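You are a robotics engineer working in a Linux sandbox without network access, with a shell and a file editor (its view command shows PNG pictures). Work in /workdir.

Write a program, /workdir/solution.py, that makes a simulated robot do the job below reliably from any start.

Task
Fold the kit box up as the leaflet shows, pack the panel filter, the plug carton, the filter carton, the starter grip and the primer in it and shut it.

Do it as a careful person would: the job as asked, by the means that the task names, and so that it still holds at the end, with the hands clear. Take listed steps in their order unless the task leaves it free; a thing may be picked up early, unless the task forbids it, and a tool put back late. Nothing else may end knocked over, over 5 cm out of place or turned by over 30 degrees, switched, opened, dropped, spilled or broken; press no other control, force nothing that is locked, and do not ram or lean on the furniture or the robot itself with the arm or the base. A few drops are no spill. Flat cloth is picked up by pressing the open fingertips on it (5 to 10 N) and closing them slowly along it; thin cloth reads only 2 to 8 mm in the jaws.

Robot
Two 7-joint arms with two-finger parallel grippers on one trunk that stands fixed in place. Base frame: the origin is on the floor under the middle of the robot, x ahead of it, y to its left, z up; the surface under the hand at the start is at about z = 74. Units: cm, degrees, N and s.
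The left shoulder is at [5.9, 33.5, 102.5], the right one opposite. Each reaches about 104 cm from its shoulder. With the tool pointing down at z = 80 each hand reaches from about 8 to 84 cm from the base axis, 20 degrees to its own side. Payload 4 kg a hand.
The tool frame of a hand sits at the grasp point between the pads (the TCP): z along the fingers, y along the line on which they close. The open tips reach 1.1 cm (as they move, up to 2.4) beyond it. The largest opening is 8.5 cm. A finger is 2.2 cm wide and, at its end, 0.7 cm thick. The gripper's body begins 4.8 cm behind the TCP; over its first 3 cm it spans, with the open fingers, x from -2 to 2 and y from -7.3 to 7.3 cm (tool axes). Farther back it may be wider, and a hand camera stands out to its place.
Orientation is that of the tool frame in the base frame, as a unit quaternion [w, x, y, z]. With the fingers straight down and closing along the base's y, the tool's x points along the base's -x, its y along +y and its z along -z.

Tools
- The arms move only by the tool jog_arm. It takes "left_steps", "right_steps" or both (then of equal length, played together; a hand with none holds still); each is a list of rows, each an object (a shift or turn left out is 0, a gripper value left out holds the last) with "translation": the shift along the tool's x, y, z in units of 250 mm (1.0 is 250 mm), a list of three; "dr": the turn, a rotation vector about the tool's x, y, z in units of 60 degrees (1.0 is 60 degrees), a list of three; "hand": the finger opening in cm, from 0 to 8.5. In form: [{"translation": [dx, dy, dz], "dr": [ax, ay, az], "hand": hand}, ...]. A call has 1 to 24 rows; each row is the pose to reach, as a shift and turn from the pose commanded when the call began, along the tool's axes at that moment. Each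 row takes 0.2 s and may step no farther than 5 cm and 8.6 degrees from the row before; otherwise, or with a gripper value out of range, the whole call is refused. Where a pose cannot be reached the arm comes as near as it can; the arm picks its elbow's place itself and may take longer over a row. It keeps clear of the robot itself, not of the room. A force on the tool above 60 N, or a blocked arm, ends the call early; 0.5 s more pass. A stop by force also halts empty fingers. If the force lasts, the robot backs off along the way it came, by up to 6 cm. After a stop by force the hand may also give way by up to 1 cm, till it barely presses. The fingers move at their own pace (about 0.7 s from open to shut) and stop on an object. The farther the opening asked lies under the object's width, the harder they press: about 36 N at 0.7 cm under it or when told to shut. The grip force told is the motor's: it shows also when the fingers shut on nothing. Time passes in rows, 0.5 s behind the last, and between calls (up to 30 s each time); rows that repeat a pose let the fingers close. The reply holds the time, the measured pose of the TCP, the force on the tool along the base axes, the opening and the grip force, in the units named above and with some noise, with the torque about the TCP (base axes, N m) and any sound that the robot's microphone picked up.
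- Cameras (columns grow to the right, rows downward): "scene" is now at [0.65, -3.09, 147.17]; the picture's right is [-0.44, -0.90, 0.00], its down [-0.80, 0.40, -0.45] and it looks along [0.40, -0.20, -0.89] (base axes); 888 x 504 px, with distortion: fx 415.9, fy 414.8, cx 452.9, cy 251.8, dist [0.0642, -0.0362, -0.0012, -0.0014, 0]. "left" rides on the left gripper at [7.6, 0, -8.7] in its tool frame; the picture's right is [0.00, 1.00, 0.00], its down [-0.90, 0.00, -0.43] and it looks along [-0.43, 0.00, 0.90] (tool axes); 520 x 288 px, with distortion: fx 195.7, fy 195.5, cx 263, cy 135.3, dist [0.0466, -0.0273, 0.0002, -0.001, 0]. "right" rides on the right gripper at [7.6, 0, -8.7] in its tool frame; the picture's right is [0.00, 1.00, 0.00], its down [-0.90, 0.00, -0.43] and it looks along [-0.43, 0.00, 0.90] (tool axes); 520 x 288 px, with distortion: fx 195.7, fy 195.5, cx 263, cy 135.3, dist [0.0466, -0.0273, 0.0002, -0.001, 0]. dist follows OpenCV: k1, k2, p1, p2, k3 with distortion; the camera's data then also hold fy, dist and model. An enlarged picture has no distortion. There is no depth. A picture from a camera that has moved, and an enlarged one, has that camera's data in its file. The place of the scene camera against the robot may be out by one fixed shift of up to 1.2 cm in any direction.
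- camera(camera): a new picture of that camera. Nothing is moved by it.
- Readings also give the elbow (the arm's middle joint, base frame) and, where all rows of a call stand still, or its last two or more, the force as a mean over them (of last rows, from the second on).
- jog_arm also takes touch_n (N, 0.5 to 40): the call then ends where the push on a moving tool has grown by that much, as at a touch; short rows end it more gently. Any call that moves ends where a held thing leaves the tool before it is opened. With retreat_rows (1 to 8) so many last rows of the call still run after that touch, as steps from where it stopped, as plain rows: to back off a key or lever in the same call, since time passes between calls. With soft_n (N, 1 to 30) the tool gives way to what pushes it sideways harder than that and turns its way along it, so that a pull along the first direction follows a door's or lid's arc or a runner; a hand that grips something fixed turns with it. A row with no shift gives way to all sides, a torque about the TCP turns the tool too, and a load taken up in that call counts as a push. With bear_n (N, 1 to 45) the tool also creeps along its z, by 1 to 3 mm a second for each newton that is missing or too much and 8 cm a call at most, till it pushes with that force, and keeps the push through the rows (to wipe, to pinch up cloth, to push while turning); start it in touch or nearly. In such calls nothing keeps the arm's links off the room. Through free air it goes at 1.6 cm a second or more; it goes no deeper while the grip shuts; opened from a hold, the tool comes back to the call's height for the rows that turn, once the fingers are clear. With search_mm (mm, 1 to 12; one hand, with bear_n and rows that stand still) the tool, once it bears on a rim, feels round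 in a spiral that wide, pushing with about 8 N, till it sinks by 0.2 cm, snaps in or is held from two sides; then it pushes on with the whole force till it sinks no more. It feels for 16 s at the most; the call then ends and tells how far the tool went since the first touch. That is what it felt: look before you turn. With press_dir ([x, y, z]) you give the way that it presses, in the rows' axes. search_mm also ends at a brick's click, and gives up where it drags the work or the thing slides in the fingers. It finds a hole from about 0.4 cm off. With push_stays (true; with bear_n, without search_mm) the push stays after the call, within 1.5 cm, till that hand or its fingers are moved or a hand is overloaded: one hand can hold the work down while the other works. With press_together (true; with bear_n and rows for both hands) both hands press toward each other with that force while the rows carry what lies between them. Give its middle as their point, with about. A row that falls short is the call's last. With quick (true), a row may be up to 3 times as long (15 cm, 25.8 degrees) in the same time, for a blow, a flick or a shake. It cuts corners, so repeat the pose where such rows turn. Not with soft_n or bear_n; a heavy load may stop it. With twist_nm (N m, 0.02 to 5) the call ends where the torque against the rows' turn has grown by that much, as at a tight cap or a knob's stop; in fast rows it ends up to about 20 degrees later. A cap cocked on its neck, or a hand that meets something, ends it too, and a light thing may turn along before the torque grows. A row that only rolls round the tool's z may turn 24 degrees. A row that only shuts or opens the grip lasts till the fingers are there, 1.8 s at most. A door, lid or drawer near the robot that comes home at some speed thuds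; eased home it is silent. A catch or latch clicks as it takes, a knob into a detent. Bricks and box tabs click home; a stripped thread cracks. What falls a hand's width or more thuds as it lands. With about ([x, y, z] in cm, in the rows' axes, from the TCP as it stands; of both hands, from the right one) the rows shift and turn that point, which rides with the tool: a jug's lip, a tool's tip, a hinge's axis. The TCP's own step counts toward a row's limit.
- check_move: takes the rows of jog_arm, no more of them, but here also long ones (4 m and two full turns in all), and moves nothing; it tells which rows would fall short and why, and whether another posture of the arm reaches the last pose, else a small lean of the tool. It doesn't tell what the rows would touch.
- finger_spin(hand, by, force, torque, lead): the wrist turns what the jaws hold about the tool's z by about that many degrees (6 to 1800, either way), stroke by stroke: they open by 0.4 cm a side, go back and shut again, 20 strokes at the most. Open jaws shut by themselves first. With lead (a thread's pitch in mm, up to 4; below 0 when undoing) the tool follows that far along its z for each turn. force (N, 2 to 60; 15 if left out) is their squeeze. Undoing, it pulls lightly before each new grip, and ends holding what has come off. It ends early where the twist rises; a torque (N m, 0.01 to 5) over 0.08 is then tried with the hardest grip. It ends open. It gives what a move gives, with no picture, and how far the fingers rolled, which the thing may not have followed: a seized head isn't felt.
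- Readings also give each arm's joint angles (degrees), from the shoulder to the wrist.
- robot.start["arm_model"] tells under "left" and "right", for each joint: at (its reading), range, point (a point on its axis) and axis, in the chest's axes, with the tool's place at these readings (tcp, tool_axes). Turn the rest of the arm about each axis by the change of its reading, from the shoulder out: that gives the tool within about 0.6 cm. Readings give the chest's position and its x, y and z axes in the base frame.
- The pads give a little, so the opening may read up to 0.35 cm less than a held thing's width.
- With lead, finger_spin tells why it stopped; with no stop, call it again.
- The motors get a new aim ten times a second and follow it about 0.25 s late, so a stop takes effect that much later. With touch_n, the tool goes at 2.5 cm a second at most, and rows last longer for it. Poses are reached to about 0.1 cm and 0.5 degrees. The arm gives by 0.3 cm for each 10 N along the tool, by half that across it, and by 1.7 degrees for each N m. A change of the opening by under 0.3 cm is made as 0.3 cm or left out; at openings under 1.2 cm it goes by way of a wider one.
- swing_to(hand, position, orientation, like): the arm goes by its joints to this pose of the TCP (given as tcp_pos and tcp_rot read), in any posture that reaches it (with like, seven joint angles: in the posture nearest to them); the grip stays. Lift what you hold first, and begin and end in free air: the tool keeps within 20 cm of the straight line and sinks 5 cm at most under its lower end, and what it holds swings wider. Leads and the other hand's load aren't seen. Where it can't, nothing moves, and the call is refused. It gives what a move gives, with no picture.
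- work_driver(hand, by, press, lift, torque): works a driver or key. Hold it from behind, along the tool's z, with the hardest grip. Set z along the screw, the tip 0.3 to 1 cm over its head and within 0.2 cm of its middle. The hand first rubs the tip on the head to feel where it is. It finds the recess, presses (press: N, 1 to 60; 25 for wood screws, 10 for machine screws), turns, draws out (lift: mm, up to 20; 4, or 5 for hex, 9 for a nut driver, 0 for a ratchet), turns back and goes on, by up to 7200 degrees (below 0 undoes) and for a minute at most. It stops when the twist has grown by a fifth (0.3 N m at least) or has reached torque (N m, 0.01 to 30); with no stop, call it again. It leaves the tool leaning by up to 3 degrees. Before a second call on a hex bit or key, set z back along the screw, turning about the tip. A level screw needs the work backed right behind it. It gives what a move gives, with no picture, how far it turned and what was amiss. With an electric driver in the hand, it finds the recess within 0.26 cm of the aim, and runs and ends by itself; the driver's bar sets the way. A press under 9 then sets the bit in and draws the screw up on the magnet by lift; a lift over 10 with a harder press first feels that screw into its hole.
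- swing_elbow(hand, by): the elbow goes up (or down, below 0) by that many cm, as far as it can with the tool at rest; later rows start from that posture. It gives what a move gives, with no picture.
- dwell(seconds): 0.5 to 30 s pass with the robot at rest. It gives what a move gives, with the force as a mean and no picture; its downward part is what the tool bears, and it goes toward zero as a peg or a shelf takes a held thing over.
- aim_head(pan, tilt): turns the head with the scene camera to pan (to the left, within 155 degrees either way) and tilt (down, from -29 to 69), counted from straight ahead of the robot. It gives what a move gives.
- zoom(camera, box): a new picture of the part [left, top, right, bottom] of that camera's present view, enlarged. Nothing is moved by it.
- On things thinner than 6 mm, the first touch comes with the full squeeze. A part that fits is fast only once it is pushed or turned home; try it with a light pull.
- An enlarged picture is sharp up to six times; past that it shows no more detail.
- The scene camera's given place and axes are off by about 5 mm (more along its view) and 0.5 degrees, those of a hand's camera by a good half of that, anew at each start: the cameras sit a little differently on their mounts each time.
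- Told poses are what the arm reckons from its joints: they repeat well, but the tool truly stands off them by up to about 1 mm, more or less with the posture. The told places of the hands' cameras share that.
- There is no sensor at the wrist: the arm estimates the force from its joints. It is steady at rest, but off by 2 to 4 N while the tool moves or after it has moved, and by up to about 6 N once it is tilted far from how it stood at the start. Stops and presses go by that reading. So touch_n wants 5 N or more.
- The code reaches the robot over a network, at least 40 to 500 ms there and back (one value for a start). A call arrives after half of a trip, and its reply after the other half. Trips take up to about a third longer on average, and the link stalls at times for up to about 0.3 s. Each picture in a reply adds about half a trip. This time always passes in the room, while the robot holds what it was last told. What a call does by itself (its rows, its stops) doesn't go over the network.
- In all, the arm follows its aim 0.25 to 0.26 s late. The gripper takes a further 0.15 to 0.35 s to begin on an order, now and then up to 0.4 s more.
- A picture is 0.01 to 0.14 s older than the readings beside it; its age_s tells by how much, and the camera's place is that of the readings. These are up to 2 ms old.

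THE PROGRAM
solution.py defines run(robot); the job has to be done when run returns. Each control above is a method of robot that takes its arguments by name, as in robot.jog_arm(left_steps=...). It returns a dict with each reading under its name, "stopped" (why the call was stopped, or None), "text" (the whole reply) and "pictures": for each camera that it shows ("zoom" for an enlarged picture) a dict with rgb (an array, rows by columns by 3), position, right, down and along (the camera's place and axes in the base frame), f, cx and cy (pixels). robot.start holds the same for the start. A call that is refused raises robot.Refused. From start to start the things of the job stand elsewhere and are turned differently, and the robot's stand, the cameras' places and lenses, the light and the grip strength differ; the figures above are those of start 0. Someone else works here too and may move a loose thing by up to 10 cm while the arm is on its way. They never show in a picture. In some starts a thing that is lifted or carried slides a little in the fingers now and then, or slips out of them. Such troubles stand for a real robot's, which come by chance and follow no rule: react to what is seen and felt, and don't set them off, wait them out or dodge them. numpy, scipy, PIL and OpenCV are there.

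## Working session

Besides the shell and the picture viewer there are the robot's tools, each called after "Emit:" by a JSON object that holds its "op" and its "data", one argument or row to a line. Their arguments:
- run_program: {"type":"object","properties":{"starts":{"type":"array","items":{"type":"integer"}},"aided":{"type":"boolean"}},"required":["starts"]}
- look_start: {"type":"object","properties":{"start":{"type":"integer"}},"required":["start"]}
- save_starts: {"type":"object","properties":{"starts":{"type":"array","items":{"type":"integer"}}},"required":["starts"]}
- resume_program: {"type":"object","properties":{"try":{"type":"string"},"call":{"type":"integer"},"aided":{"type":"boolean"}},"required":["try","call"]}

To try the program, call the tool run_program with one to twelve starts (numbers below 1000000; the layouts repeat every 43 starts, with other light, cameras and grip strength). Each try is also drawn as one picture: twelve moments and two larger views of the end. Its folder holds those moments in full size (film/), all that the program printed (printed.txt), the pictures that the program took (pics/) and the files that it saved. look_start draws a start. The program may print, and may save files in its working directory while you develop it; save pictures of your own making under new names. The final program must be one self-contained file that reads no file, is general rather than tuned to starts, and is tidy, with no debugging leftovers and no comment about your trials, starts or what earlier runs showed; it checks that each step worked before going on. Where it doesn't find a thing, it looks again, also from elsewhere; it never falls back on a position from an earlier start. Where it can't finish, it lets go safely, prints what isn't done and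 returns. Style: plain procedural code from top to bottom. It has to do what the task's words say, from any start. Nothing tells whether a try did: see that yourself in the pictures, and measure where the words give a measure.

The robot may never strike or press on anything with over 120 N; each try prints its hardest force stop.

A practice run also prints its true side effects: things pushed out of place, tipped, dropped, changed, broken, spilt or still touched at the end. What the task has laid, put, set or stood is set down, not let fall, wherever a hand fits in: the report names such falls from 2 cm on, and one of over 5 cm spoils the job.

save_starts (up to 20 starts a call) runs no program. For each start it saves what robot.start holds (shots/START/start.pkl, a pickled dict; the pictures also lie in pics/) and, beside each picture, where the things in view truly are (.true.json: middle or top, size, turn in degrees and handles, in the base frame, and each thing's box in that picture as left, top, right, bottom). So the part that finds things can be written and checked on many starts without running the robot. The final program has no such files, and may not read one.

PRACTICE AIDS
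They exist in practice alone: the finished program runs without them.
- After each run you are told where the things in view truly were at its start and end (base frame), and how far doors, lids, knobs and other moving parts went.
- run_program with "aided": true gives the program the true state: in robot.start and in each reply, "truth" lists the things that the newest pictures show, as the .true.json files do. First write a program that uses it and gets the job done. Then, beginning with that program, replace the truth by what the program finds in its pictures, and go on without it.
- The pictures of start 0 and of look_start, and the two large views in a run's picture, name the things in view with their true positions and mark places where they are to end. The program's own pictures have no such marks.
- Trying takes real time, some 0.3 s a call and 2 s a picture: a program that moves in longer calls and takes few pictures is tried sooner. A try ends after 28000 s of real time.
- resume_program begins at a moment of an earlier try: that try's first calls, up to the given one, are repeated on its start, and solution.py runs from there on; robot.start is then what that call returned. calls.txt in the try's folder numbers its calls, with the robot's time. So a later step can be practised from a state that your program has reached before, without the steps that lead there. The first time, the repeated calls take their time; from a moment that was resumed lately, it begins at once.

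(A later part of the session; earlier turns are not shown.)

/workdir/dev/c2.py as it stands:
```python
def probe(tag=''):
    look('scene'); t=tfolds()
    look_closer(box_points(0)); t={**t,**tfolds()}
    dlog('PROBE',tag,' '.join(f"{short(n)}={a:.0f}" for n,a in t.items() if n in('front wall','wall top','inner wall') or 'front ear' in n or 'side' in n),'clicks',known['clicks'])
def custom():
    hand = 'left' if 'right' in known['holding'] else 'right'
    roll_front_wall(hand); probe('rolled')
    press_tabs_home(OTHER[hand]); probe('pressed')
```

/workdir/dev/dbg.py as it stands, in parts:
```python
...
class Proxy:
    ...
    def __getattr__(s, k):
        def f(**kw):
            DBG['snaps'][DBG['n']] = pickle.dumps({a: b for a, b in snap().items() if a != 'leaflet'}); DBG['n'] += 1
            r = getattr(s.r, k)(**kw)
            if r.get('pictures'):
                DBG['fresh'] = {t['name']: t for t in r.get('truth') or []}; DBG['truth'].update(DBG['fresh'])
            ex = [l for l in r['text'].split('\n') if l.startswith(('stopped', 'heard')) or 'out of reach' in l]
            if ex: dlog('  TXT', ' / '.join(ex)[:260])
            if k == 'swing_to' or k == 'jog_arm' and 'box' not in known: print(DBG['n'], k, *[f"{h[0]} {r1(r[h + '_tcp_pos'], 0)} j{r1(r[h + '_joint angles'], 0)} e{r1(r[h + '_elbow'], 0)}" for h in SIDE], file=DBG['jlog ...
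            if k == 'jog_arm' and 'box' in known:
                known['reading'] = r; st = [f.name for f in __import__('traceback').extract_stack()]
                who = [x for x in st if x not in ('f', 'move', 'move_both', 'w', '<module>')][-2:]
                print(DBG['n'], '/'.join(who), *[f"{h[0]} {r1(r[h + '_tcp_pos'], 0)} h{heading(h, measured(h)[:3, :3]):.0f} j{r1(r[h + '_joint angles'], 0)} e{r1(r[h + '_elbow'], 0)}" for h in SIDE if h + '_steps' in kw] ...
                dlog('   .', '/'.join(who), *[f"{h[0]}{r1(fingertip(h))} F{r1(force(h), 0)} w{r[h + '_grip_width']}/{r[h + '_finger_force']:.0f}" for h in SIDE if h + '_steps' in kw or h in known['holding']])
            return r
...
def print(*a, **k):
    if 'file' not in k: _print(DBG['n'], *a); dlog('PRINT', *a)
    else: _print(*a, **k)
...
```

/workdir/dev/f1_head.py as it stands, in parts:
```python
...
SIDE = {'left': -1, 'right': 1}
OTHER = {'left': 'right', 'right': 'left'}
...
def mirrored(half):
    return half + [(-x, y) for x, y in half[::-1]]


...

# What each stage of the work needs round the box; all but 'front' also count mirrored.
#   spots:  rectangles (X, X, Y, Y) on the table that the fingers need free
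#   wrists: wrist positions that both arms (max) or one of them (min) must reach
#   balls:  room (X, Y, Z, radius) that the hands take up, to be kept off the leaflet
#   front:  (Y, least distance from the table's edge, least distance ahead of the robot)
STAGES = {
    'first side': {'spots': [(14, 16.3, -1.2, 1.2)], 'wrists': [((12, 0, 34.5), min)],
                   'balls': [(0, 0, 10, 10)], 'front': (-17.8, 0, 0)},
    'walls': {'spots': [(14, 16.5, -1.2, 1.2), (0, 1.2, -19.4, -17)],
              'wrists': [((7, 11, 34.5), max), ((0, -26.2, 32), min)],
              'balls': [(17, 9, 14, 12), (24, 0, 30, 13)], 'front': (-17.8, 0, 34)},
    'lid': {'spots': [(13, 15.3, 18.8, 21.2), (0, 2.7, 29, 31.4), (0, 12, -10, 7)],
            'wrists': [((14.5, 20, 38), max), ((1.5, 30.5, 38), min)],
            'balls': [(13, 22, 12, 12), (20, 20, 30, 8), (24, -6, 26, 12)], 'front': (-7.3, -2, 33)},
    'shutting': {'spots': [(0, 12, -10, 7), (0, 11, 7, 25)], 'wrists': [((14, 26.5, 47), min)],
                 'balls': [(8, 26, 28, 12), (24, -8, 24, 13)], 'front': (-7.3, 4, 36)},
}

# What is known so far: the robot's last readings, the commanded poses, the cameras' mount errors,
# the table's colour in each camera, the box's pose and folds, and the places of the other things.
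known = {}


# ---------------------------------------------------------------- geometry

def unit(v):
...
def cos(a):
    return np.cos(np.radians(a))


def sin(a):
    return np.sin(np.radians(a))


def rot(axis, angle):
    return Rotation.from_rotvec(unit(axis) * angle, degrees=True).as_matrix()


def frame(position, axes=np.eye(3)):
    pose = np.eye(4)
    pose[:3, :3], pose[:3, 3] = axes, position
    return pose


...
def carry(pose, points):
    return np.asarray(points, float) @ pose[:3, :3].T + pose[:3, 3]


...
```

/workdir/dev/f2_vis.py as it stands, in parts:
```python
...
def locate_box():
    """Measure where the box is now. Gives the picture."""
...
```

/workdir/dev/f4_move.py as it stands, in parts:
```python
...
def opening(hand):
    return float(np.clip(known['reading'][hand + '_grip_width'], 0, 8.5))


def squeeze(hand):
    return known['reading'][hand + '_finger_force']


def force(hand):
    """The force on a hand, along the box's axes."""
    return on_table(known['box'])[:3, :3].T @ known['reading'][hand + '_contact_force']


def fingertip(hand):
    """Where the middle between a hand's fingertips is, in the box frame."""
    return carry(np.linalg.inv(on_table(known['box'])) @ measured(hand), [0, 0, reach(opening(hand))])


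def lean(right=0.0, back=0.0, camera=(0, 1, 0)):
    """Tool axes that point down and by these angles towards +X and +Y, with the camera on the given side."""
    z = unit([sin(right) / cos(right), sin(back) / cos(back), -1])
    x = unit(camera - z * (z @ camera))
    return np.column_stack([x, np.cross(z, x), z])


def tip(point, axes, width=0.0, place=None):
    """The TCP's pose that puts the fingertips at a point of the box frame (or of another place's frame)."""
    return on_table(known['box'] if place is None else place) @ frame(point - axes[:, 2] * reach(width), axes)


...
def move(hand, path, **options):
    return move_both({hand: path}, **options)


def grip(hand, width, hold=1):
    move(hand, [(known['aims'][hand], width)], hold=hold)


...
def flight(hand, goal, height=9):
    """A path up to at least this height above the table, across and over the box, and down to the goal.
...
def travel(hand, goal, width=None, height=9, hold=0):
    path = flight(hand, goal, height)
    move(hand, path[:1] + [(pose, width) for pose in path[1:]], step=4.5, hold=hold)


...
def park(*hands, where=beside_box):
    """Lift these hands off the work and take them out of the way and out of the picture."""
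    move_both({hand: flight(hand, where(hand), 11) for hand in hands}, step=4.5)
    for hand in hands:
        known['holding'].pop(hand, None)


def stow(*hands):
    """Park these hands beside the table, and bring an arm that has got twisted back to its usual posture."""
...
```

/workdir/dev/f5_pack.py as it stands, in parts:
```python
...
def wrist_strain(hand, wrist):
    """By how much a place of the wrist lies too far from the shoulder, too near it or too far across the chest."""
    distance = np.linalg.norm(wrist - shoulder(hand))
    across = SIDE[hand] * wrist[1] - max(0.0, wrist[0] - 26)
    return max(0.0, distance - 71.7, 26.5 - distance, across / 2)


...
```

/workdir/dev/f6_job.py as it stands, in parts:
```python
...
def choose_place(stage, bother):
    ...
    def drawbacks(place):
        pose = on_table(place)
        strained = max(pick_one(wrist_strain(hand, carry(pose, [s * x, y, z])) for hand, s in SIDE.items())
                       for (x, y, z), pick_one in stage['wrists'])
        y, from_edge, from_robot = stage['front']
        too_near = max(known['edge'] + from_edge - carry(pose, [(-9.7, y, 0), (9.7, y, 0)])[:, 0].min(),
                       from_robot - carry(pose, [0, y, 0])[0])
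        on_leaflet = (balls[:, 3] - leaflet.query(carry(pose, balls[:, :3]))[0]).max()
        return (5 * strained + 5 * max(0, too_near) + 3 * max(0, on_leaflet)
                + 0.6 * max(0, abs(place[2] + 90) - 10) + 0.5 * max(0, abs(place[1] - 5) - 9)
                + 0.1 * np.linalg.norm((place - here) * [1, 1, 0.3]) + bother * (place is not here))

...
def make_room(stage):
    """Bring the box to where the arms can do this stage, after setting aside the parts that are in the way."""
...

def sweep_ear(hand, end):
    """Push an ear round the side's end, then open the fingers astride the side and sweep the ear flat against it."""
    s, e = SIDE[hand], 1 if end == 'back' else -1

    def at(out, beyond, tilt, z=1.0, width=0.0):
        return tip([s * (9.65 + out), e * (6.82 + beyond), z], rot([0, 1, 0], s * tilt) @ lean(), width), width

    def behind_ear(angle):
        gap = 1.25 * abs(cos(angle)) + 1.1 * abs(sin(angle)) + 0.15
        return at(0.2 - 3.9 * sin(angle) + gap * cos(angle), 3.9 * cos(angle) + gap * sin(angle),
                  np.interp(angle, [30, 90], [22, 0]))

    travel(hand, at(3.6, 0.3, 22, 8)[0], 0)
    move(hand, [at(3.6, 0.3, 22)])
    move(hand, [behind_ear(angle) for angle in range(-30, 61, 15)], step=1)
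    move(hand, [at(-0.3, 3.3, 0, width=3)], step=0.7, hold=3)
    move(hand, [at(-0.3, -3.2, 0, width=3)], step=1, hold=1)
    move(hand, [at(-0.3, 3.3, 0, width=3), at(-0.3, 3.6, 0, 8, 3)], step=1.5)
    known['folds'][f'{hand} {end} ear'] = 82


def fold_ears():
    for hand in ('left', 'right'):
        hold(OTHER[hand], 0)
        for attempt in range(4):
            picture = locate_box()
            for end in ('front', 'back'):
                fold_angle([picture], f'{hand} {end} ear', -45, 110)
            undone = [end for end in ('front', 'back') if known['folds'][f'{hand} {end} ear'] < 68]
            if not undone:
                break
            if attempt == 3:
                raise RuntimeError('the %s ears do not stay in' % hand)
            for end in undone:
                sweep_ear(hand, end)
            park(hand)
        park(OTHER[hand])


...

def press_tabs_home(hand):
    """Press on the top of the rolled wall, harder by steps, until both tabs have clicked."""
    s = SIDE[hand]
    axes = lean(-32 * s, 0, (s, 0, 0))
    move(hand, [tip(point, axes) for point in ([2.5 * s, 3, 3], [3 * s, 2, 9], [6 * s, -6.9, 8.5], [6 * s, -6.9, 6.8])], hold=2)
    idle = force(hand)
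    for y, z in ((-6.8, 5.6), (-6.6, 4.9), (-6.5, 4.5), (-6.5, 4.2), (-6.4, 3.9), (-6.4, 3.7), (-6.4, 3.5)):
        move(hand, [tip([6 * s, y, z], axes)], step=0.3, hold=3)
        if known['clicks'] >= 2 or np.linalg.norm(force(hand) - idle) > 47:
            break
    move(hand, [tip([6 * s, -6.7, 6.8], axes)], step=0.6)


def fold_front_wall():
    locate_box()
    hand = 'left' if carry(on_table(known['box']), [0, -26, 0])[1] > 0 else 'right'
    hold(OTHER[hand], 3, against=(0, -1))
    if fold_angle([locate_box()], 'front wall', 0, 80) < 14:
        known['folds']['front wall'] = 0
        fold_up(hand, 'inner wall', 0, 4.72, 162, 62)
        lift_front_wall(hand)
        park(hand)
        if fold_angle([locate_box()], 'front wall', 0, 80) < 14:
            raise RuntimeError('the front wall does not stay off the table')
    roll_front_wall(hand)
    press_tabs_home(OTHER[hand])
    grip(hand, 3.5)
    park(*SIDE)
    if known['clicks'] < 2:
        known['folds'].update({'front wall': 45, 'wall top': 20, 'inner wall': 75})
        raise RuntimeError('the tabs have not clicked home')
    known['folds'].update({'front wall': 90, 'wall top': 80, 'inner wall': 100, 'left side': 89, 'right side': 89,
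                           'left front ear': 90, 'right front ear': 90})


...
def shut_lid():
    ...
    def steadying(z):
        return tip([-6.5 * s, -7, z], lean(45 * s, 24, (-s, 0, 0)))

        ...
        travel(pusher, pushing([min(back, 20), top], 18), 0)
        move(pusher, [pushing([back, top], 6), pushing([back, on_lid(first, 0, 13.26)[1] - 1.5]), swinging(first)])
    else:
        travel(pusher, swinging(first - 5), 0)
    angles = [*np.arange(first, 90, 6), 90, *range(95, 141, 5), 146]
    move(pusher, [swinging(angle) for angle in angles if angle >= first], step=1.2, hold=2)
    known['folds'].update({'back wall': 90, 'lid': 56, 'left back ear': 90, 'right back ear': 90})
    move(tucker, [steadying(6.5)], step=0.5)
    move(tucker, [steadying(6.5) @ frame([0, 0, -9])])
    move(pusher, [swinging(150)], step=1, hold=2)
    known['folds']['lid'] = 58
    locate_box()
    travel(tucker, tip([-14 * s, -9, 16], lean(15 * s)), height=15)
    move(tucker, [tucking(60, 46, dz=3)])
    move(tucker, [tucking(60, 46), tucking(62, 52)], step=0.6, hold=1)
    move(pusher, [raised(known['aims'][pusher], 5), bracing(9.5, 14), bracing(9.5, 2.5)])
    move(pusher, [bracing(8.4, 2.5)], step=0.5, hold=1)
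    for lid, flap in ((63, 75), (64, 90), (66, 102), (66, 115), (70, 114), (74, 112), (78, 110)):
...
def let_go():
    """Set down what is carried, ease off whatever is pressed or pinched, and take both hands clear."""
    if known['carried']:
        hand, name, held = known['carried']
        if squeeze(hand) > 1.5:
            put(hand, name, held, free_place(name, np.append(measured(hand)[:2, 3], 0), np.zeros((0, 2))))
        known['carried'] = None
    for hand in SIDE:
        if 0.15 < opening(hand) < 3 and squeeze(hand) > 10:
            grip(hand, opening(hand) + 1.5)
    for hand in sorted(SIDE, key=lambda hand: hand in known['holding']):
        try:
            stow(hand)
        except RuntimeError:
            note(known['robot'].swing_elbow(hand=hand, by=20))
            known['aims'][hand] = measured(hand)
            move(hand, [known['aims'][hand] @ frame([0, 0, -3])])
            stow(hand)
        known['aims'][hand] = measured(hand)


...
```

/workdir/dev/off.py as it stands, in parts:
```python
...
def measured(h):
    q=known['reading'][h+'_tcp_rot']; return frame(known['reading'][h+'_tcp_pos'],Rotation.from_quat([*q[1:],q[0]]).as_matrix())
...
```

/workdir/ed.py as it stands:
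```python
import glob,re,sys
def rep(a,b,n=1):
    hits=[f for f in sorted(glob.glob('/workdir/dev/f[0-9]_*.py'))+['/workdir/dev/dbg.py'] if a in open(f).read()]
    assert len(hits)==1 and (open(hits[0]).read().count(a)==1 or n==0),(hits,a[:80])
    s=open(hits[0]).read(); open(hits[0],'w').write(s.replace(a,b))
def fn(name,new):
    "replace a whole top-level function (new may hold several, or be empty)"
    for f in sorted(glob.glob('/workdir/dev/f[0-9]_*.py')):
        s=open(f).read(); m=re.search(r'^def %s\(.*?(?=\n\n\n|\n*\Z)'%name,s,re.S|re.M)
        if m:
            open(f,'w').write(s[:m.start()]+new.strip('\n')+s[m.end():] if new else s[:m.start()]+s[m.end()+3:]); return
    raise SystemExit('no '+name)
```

```bash
cd /workdir && python3 - <<'E'
from ed import *
fn('press_tabs_home','''def press_tabs_home(hand):
    """Press on the inner edge of the wall that the other hand pinches, harder by steps, until both tabs have clicked."""
    s = SIDE[hand]
    axes = lean(-32 * s, -10, (s, 0, 0))
    move(hand, [tip(point, axes) for point in ([2.5 * s, 3, 3], [3 * s, 2, 9], [6 * s, -6.5, 8.5])], hold=2)
    y = fingertip(OTHER[hand])[1] + 0.35
    move(hand, [tip([6 * s, y, 6.8], axes)], hold=2)
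    idle = force(hand)
    for z in (5.6, 4.9, 4.4, 4, 3.7, 3.4, 3.2):
        move(hand, [tip([6 * s, y, z], axes)], step=0.3, hold=3)
        if known['clicks'] >= 2 or np.linalg.norm(force(hand) - idle) > 46:
            break
    move(hand, [tip([6 * s, y, 6.8], axes)], step=0.6)''')
rep("""for h in SIDE if h + '_steps' in kw or h in known['holding']])""","""for h in SIDE if h + '_steps' in kw or h in known['holding'] or 'press_tabs_home' in who])""")
E
./mk from=052_start4:145:3 with=dev/c2.py
```

```text
(no output)
```

Emit:
{"op": "resume_program", "data": {
  "try": "052_start4",
  "call": 145,
  "aided": true
}}

```text
start 4: the program ran to its end; ended at 361 s after 18 calls; force stops 0; side effects: kit box front is still touched; kit box inner is still touched; picture: runs/056_start4/film.png
truly, at the start (base frame, cm): kit box middle [42.8, 16.9, 74.1], turned -103.0 degrees; panel filter middle [47.4, 37.5, 75.0], turned -94.0 degrees; kit box inside top [42.9, 16.9, 74.3], turned -103.0 degrees; plug carton middle [35.9, 37.9, 75.1], turned 20.0 degrees; filter carton middle [32.8, -19.3, 75.1], turned 25.0 degrees; starter grip middle [47.7, -16.7, 74.9], turned -161.0 degrees; primer middle [76.7, 19.6, 75.1], turned 24.0 degrees; kit box right back ear middle [49.3, 3.0, 74.1], turned to 0.0 degrees (shut 90.0, open 0.0); kit box right side middle [40.0, 5.1, 74.1], turned to 0.0 degrees (shut 90.0, open 0.0); kit box right lid wing middle [58.7, 1.8, 74.1], turned to 0.0 degrees (shut 90.0, open 0.0); kit box right front ear middle [30.5, 7.4, 74.1], turned to -0.0 degrees (shut 90.0, open 0.0); kit box back wall middle [52.1, 14.7, 74.1], turned to -0.0 degrees (shut 90.0, open 0.0); kit box lid middle [61.0, 12.6, 74.1],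 turned to -0.0 degrees (shut 90.0, open 0.0); kit box left side middle [45.6, 28.7, 74.1], turned to 0.0 degrees (shut 90.0, open 0.0); kit box front wall middle [33.4, 19.2, 74.1], turned to -0.0 degrees (shut 90.0, open 0.0); kit box left front ear middle [36.1, 31.0, 74.1], turned to -0.0 degrees (shut 90.0, open 0.0)
truly, at the end (base frame, cm): kit box middle [51.8, 8.2, 74.2], turned -101.0 degrees; panel filter middle [52.5, 37.5, 75.0], turned -97.0 degrees; kit box inside top [52.0, 8.2, 74.3], turned -101.0 degrees; plug carton middle [35.9, 37.9, 75.1], turned 20.0 degrees; filter carton middle [32.8, -19.3, 75.1], turned 25.0 degrees; starter grip middle [47.7, -16.7, 74.9], turned -161.0 degrees; primer middle [76.7, 19.6, 75.1], turned 24.0 degrees; kit box wall top middle [45.1, 9.5, 79.1], turned to 79.5 degrees (shut 90.0, open 0.0); kit box inner wall middle [45.4, 9.5, 76.8], turned to 100.9 degrees (shut 90.0, open 0.0); kit box front wall middle [44.8, 9.6, 76.6], turned to 90.0 degrees (shut 90.0, open 0.0); kit box right front ear middle [43.8, 2.9, 76.7], turned to 89.6 degrees (shut 90.0, open 0.0); kit box left front ear middle [46.4, 16.2, 76.7], turned to 89.6 degrees (shut 90.0, open 0.0); kit box right side middle [50.0, -1.3, 76.6], turned to 88.8 degrees (shut 90.0, open 0.0); kit box left side middle [53.7, 17.8, 76.6], turned to 88.8 degrees (shut 90.0, open 0.0); kit box right back ear middle [57.6, 0.0, 76.7], turned to 81.8 degrees (shut 90.0, open 0.0); kit box left back ear middle [60.2, 13.7, 76.7], turned to 83.1 degrees (shut 90.0, open 0.0)
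truly, parts that move: kit box right back ear turns from 90 (shut) to 0 (open) degrees: 0 at the start, 0 to 82.2 on the way, 81.8 at the end; kit box right side turns from 90 (shut) to 0 (open) degrees: 0 at the start, 0 to 88.8 on the way, 88.8 at the end; kit box right lid wing turns from 90 (shut) to 0 (open) degrees: 0 at the start, 0 to 0 on the way, 0 at the end; kit box right front ear turns from 90 (shut) to 0 (open) degrees: -0 at the start, -0 to 95.1 on the way, 89.6 at the end; kit box back wall turns from 90 (shut) to 0 (open) degrees: -0 at the start, -0 to -0 on the way, -0 at the end; kit box lid turns from 90 (shut) to 0 (open) degrees: -0 at the start, -0 to -0 on the way, -0 at the end; kit box left side turns from 90 (shut) to 0 (open) degrees: 0 at the start, 0 to 88.8 on the way, 88.8 at the end; kit box front wall turns from 90 (shut) to 0 (open) degrees: -0 at the start, -0 to 91.4 on the way, 90 at the end
163 end t=360
```

```bash
cd /workdir && ./lg 056 157 200 | sed 's/, /,/g; s/custom\///' | cut -c1-140
```

```text
157    . press_tabs_home l[-0.1,-6.7,2.3] F[-2,-7,21] w0.93/20 r[5.9,-6.3,6.8] F[-0,0,0] w0/26
158    . press_tabs_home l[-0.1,-6.7,2.3] F[-2,-7,20] w0.93/21 r[5.9,-6.4,6] F[0,-1,9] w0/26
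159    . press_tabs_home l[-0.1,-6.7,2.3] F[-2,-6,20] w0.93/21 r[5.9,-6.3,6] F[4,-3,21] w0/26
160   TXT heard: click,click
160    . press_tabs_home l[-0.1,-6.7,2.1] F[-1,-4,16] w0.95/22 r[5.9,-6.2,5.8] F[5,-4,28] w0/26
161    . press_tabs_home l[-0.1,-6.7,2.1] F[-1,-5,17] w0.95/21 r[6,-6.4,6.8] F[-1,-0,-2] w0/26
163 PROBE pressed wt=80 iw=101 fw=90 rfe=90 lfe=90 rs=89 ls=89 clicks 2
163 PRINT end t=360
```

```bash
cd /workdir && python3 - <<'E'
from ed import *
s=open('dev/f1_head.py').read()
a=s.index("# What each stage of the work needs"); b=s.index("# What is known so far")
s=s[:a]+'''# What each stage of the work needs round the box; all but 'front' also count mirrored.
#   spots:  rectangles (X, X, Y, Y) on the table that the fingers need free
#   wrists: the places that the wrists of the leading and of the helping hand must reach
#   balls:  room (X, Y, Z, radius) that the hands take up, to be kept off the leaflet
#   front:  (Y, least distance from the table's edge, least distance ahead of the robot)
STAGES = {
    'first side': {'spots': [(14, 16.3, -1.2, 1.2)],
                   'wrists': ([(12, 0, 34.5)], [(20, 0, 29)]),
                   'balls': [(0, 0, 10, 10)],
                   'front': (-17.8, 0, 0)},
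    'walls': {'spots': [(14, 16.5, -1.2, 1.2), (0, 1.2, -19.4, -17)],
              'wrists': ([(9, 13, 34.5), (0, -26.2, 32)], [(9, 13, 34.5)]),
              'balls': [(17, 9, 14, 12), (24, 0, 30, 13)],
              'front': (-17.8, 0, 34)},
    'lid': {'spots': [(13, 15.3, 18.8, 21.2), (0, 2.7, 29, 31.4), (0, 12, -10, 7)],
            'wrists': ([(14.5, 20, 38), (1.5, 30.5, 38)], [(14.5, 20, 38)]),
            'balls': [(13, 22, 12, 12), (20, 20, 30, 8), (24, -6, 26, 12)],
            'front': (-7.3, -2, 33)},
    'shutting': {'spots': [(0, 12, -10, 7), (0, 11, 7, 25)],
                 'wrists': ([(14, 26.5, 47)], [(28.6, -17, 28)]),
                 'balls': [(8, 26, 28, 12), (24, -8, 24, 13)],
                 'front': (-7.3, 4, 36)},
}

'''+s[b:]
open('dev/f1_head.py','w').write(s)
rep("""        strained = max(pick_one(wrist_strain(hand, carry(pose, [s * x, y, z])) for hand, s in SIDE.items())
                       for (x, y, z), pick_one in stage['wrists'])
""","""        strained = min(max(wrist_strain(hand, carry(pose, [SIDE[hand] * x, y, z]))
                           for hand, wrists in zip(hands, stage['wrists']) for x, y, z in wrists)
                       for hands in OTHER.items())
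""")
fn('travel','''def travel(hand, goal, width=None, height=9, hold=1):
    """Take a hand through free air to a pose; later moves are reckoned from where it has truly come to rest."""
    path = flight(hand, goal, height)
    move(hand, path[:1] + [(pose, width) for pose in path[1:]], step=4.5, hold=hold)
    known['aims'][hand] = measured(hand)''')
rep("""for hand in hands}, step=4.5)
    for hand in hands:
""","""for hand in hands}, step=4.5, hold=1)
    for hand in hands:
        known['aims'][hand] = measured(hand)
""")
rep("""            stow(hand)
        known['aims'][hand] = measured(hand)""","""            stow(hand)""")
rep("""        if 0.15 < opening(hand) < 3 and squeeze(hand) > 10:
            grip(hand, opening(hand) + 1.5)""","""        if opening(hand) > 0.15 and (opening(hand) < 3.2 or squeeze(hand) > 1.5):
            grip(hand, min(8.5, opening(hand) + 2))""")
fn('sweep_ear','''def sweep_ear(hand, end):
    """Push an ear round the side's end, then open the fingers astride the side and sweep the ear flat against it.

    The fingertips lead and stay low: a push higher up would draw the side inward and jam the ear on the floor.
    """
    s, e = SIDE[hand], 1 if end == 'back' else -1

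    def at(out, beyond, tilt, z=0.9):
        return tip([s * (9.65 + out), e * (6.82 + beyond), z], lean(-s * tilt))

    def astride(beyond, z=0.8):
        return tip([s * 9.35, e * (6.82 + beyond), z], lean(0, -8 * e), 3), 3

    def behind_ear(angle):
        gap = 1.25 * abs(cos(angle)) + 1.1 * abs(sin(angle)) + 0.15
        return at(0.2 - 3.9 * sin(angle) + gap * cos(angle), 3.9 * cos(angle) + gap * sin(angle),
                  np.interp(angle, [30, 90], [22, 0]))

    travel(hand, at(3.6, 0.3, 22, 8), 0)
    move(hand, [at(3.6, 0.3, 22)])
    move(hand, [behind_ear(angle) for angle in range(-30, 61, 15)], step=1)
    move(hand, [astride(3.3)], step=0.7, hold=3)
    move(hand, [astride(-3.2)], step=1, hold=1)
    move(hand, [astride(3.3), astride(3.6, 8)], step=1.5)
    known['folds'][f'{hand} {end} ear'] = 82''')
rep("""def fold_ears():
""","""def fold_ears():
    make_room('walls')
""")
rep("""def fold_front_wall():
    locate_box()
""","""def fold_front_wall():
    make_room('walls')
""")
rep("""    move(tucker, [steadying(6.5) @ frame([0, 0, -9])])
""","""    move(tucker, [tip([-13 * s, -9, 11], lean(30 * s, 0, (-s, 0, 0)))])
""")
E
python3 - <<'E'
exec(open('/workdir/dev/off.py').read())
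for s in (-1,1): print((rot([0,1,0],s*22)@lean()).round(3), lean(-s*22).round(3))
E
```

```text
[[ 0.     0.927  0.375]
 [ 1.     0.     0.   ]
 [ 0.     0.375 -0.927]] [[ 0.     0.927  0.375]
 [ 1.    -0.     0.   ]
 [ 0.     0.375 -0.927]]
[[ 0.     0.927 -0.375]
 [ 1.     0.     0.   ]
 [ 0.    -0.375 -0.927]] [[ 0.     0.927 -0.375]
 [ 1.     0.     0.   ]
 [ 0.    -0.375 -0.927]]
```

```bash
cd /workdir
./mk tries=3
```

```text
(no output)
```

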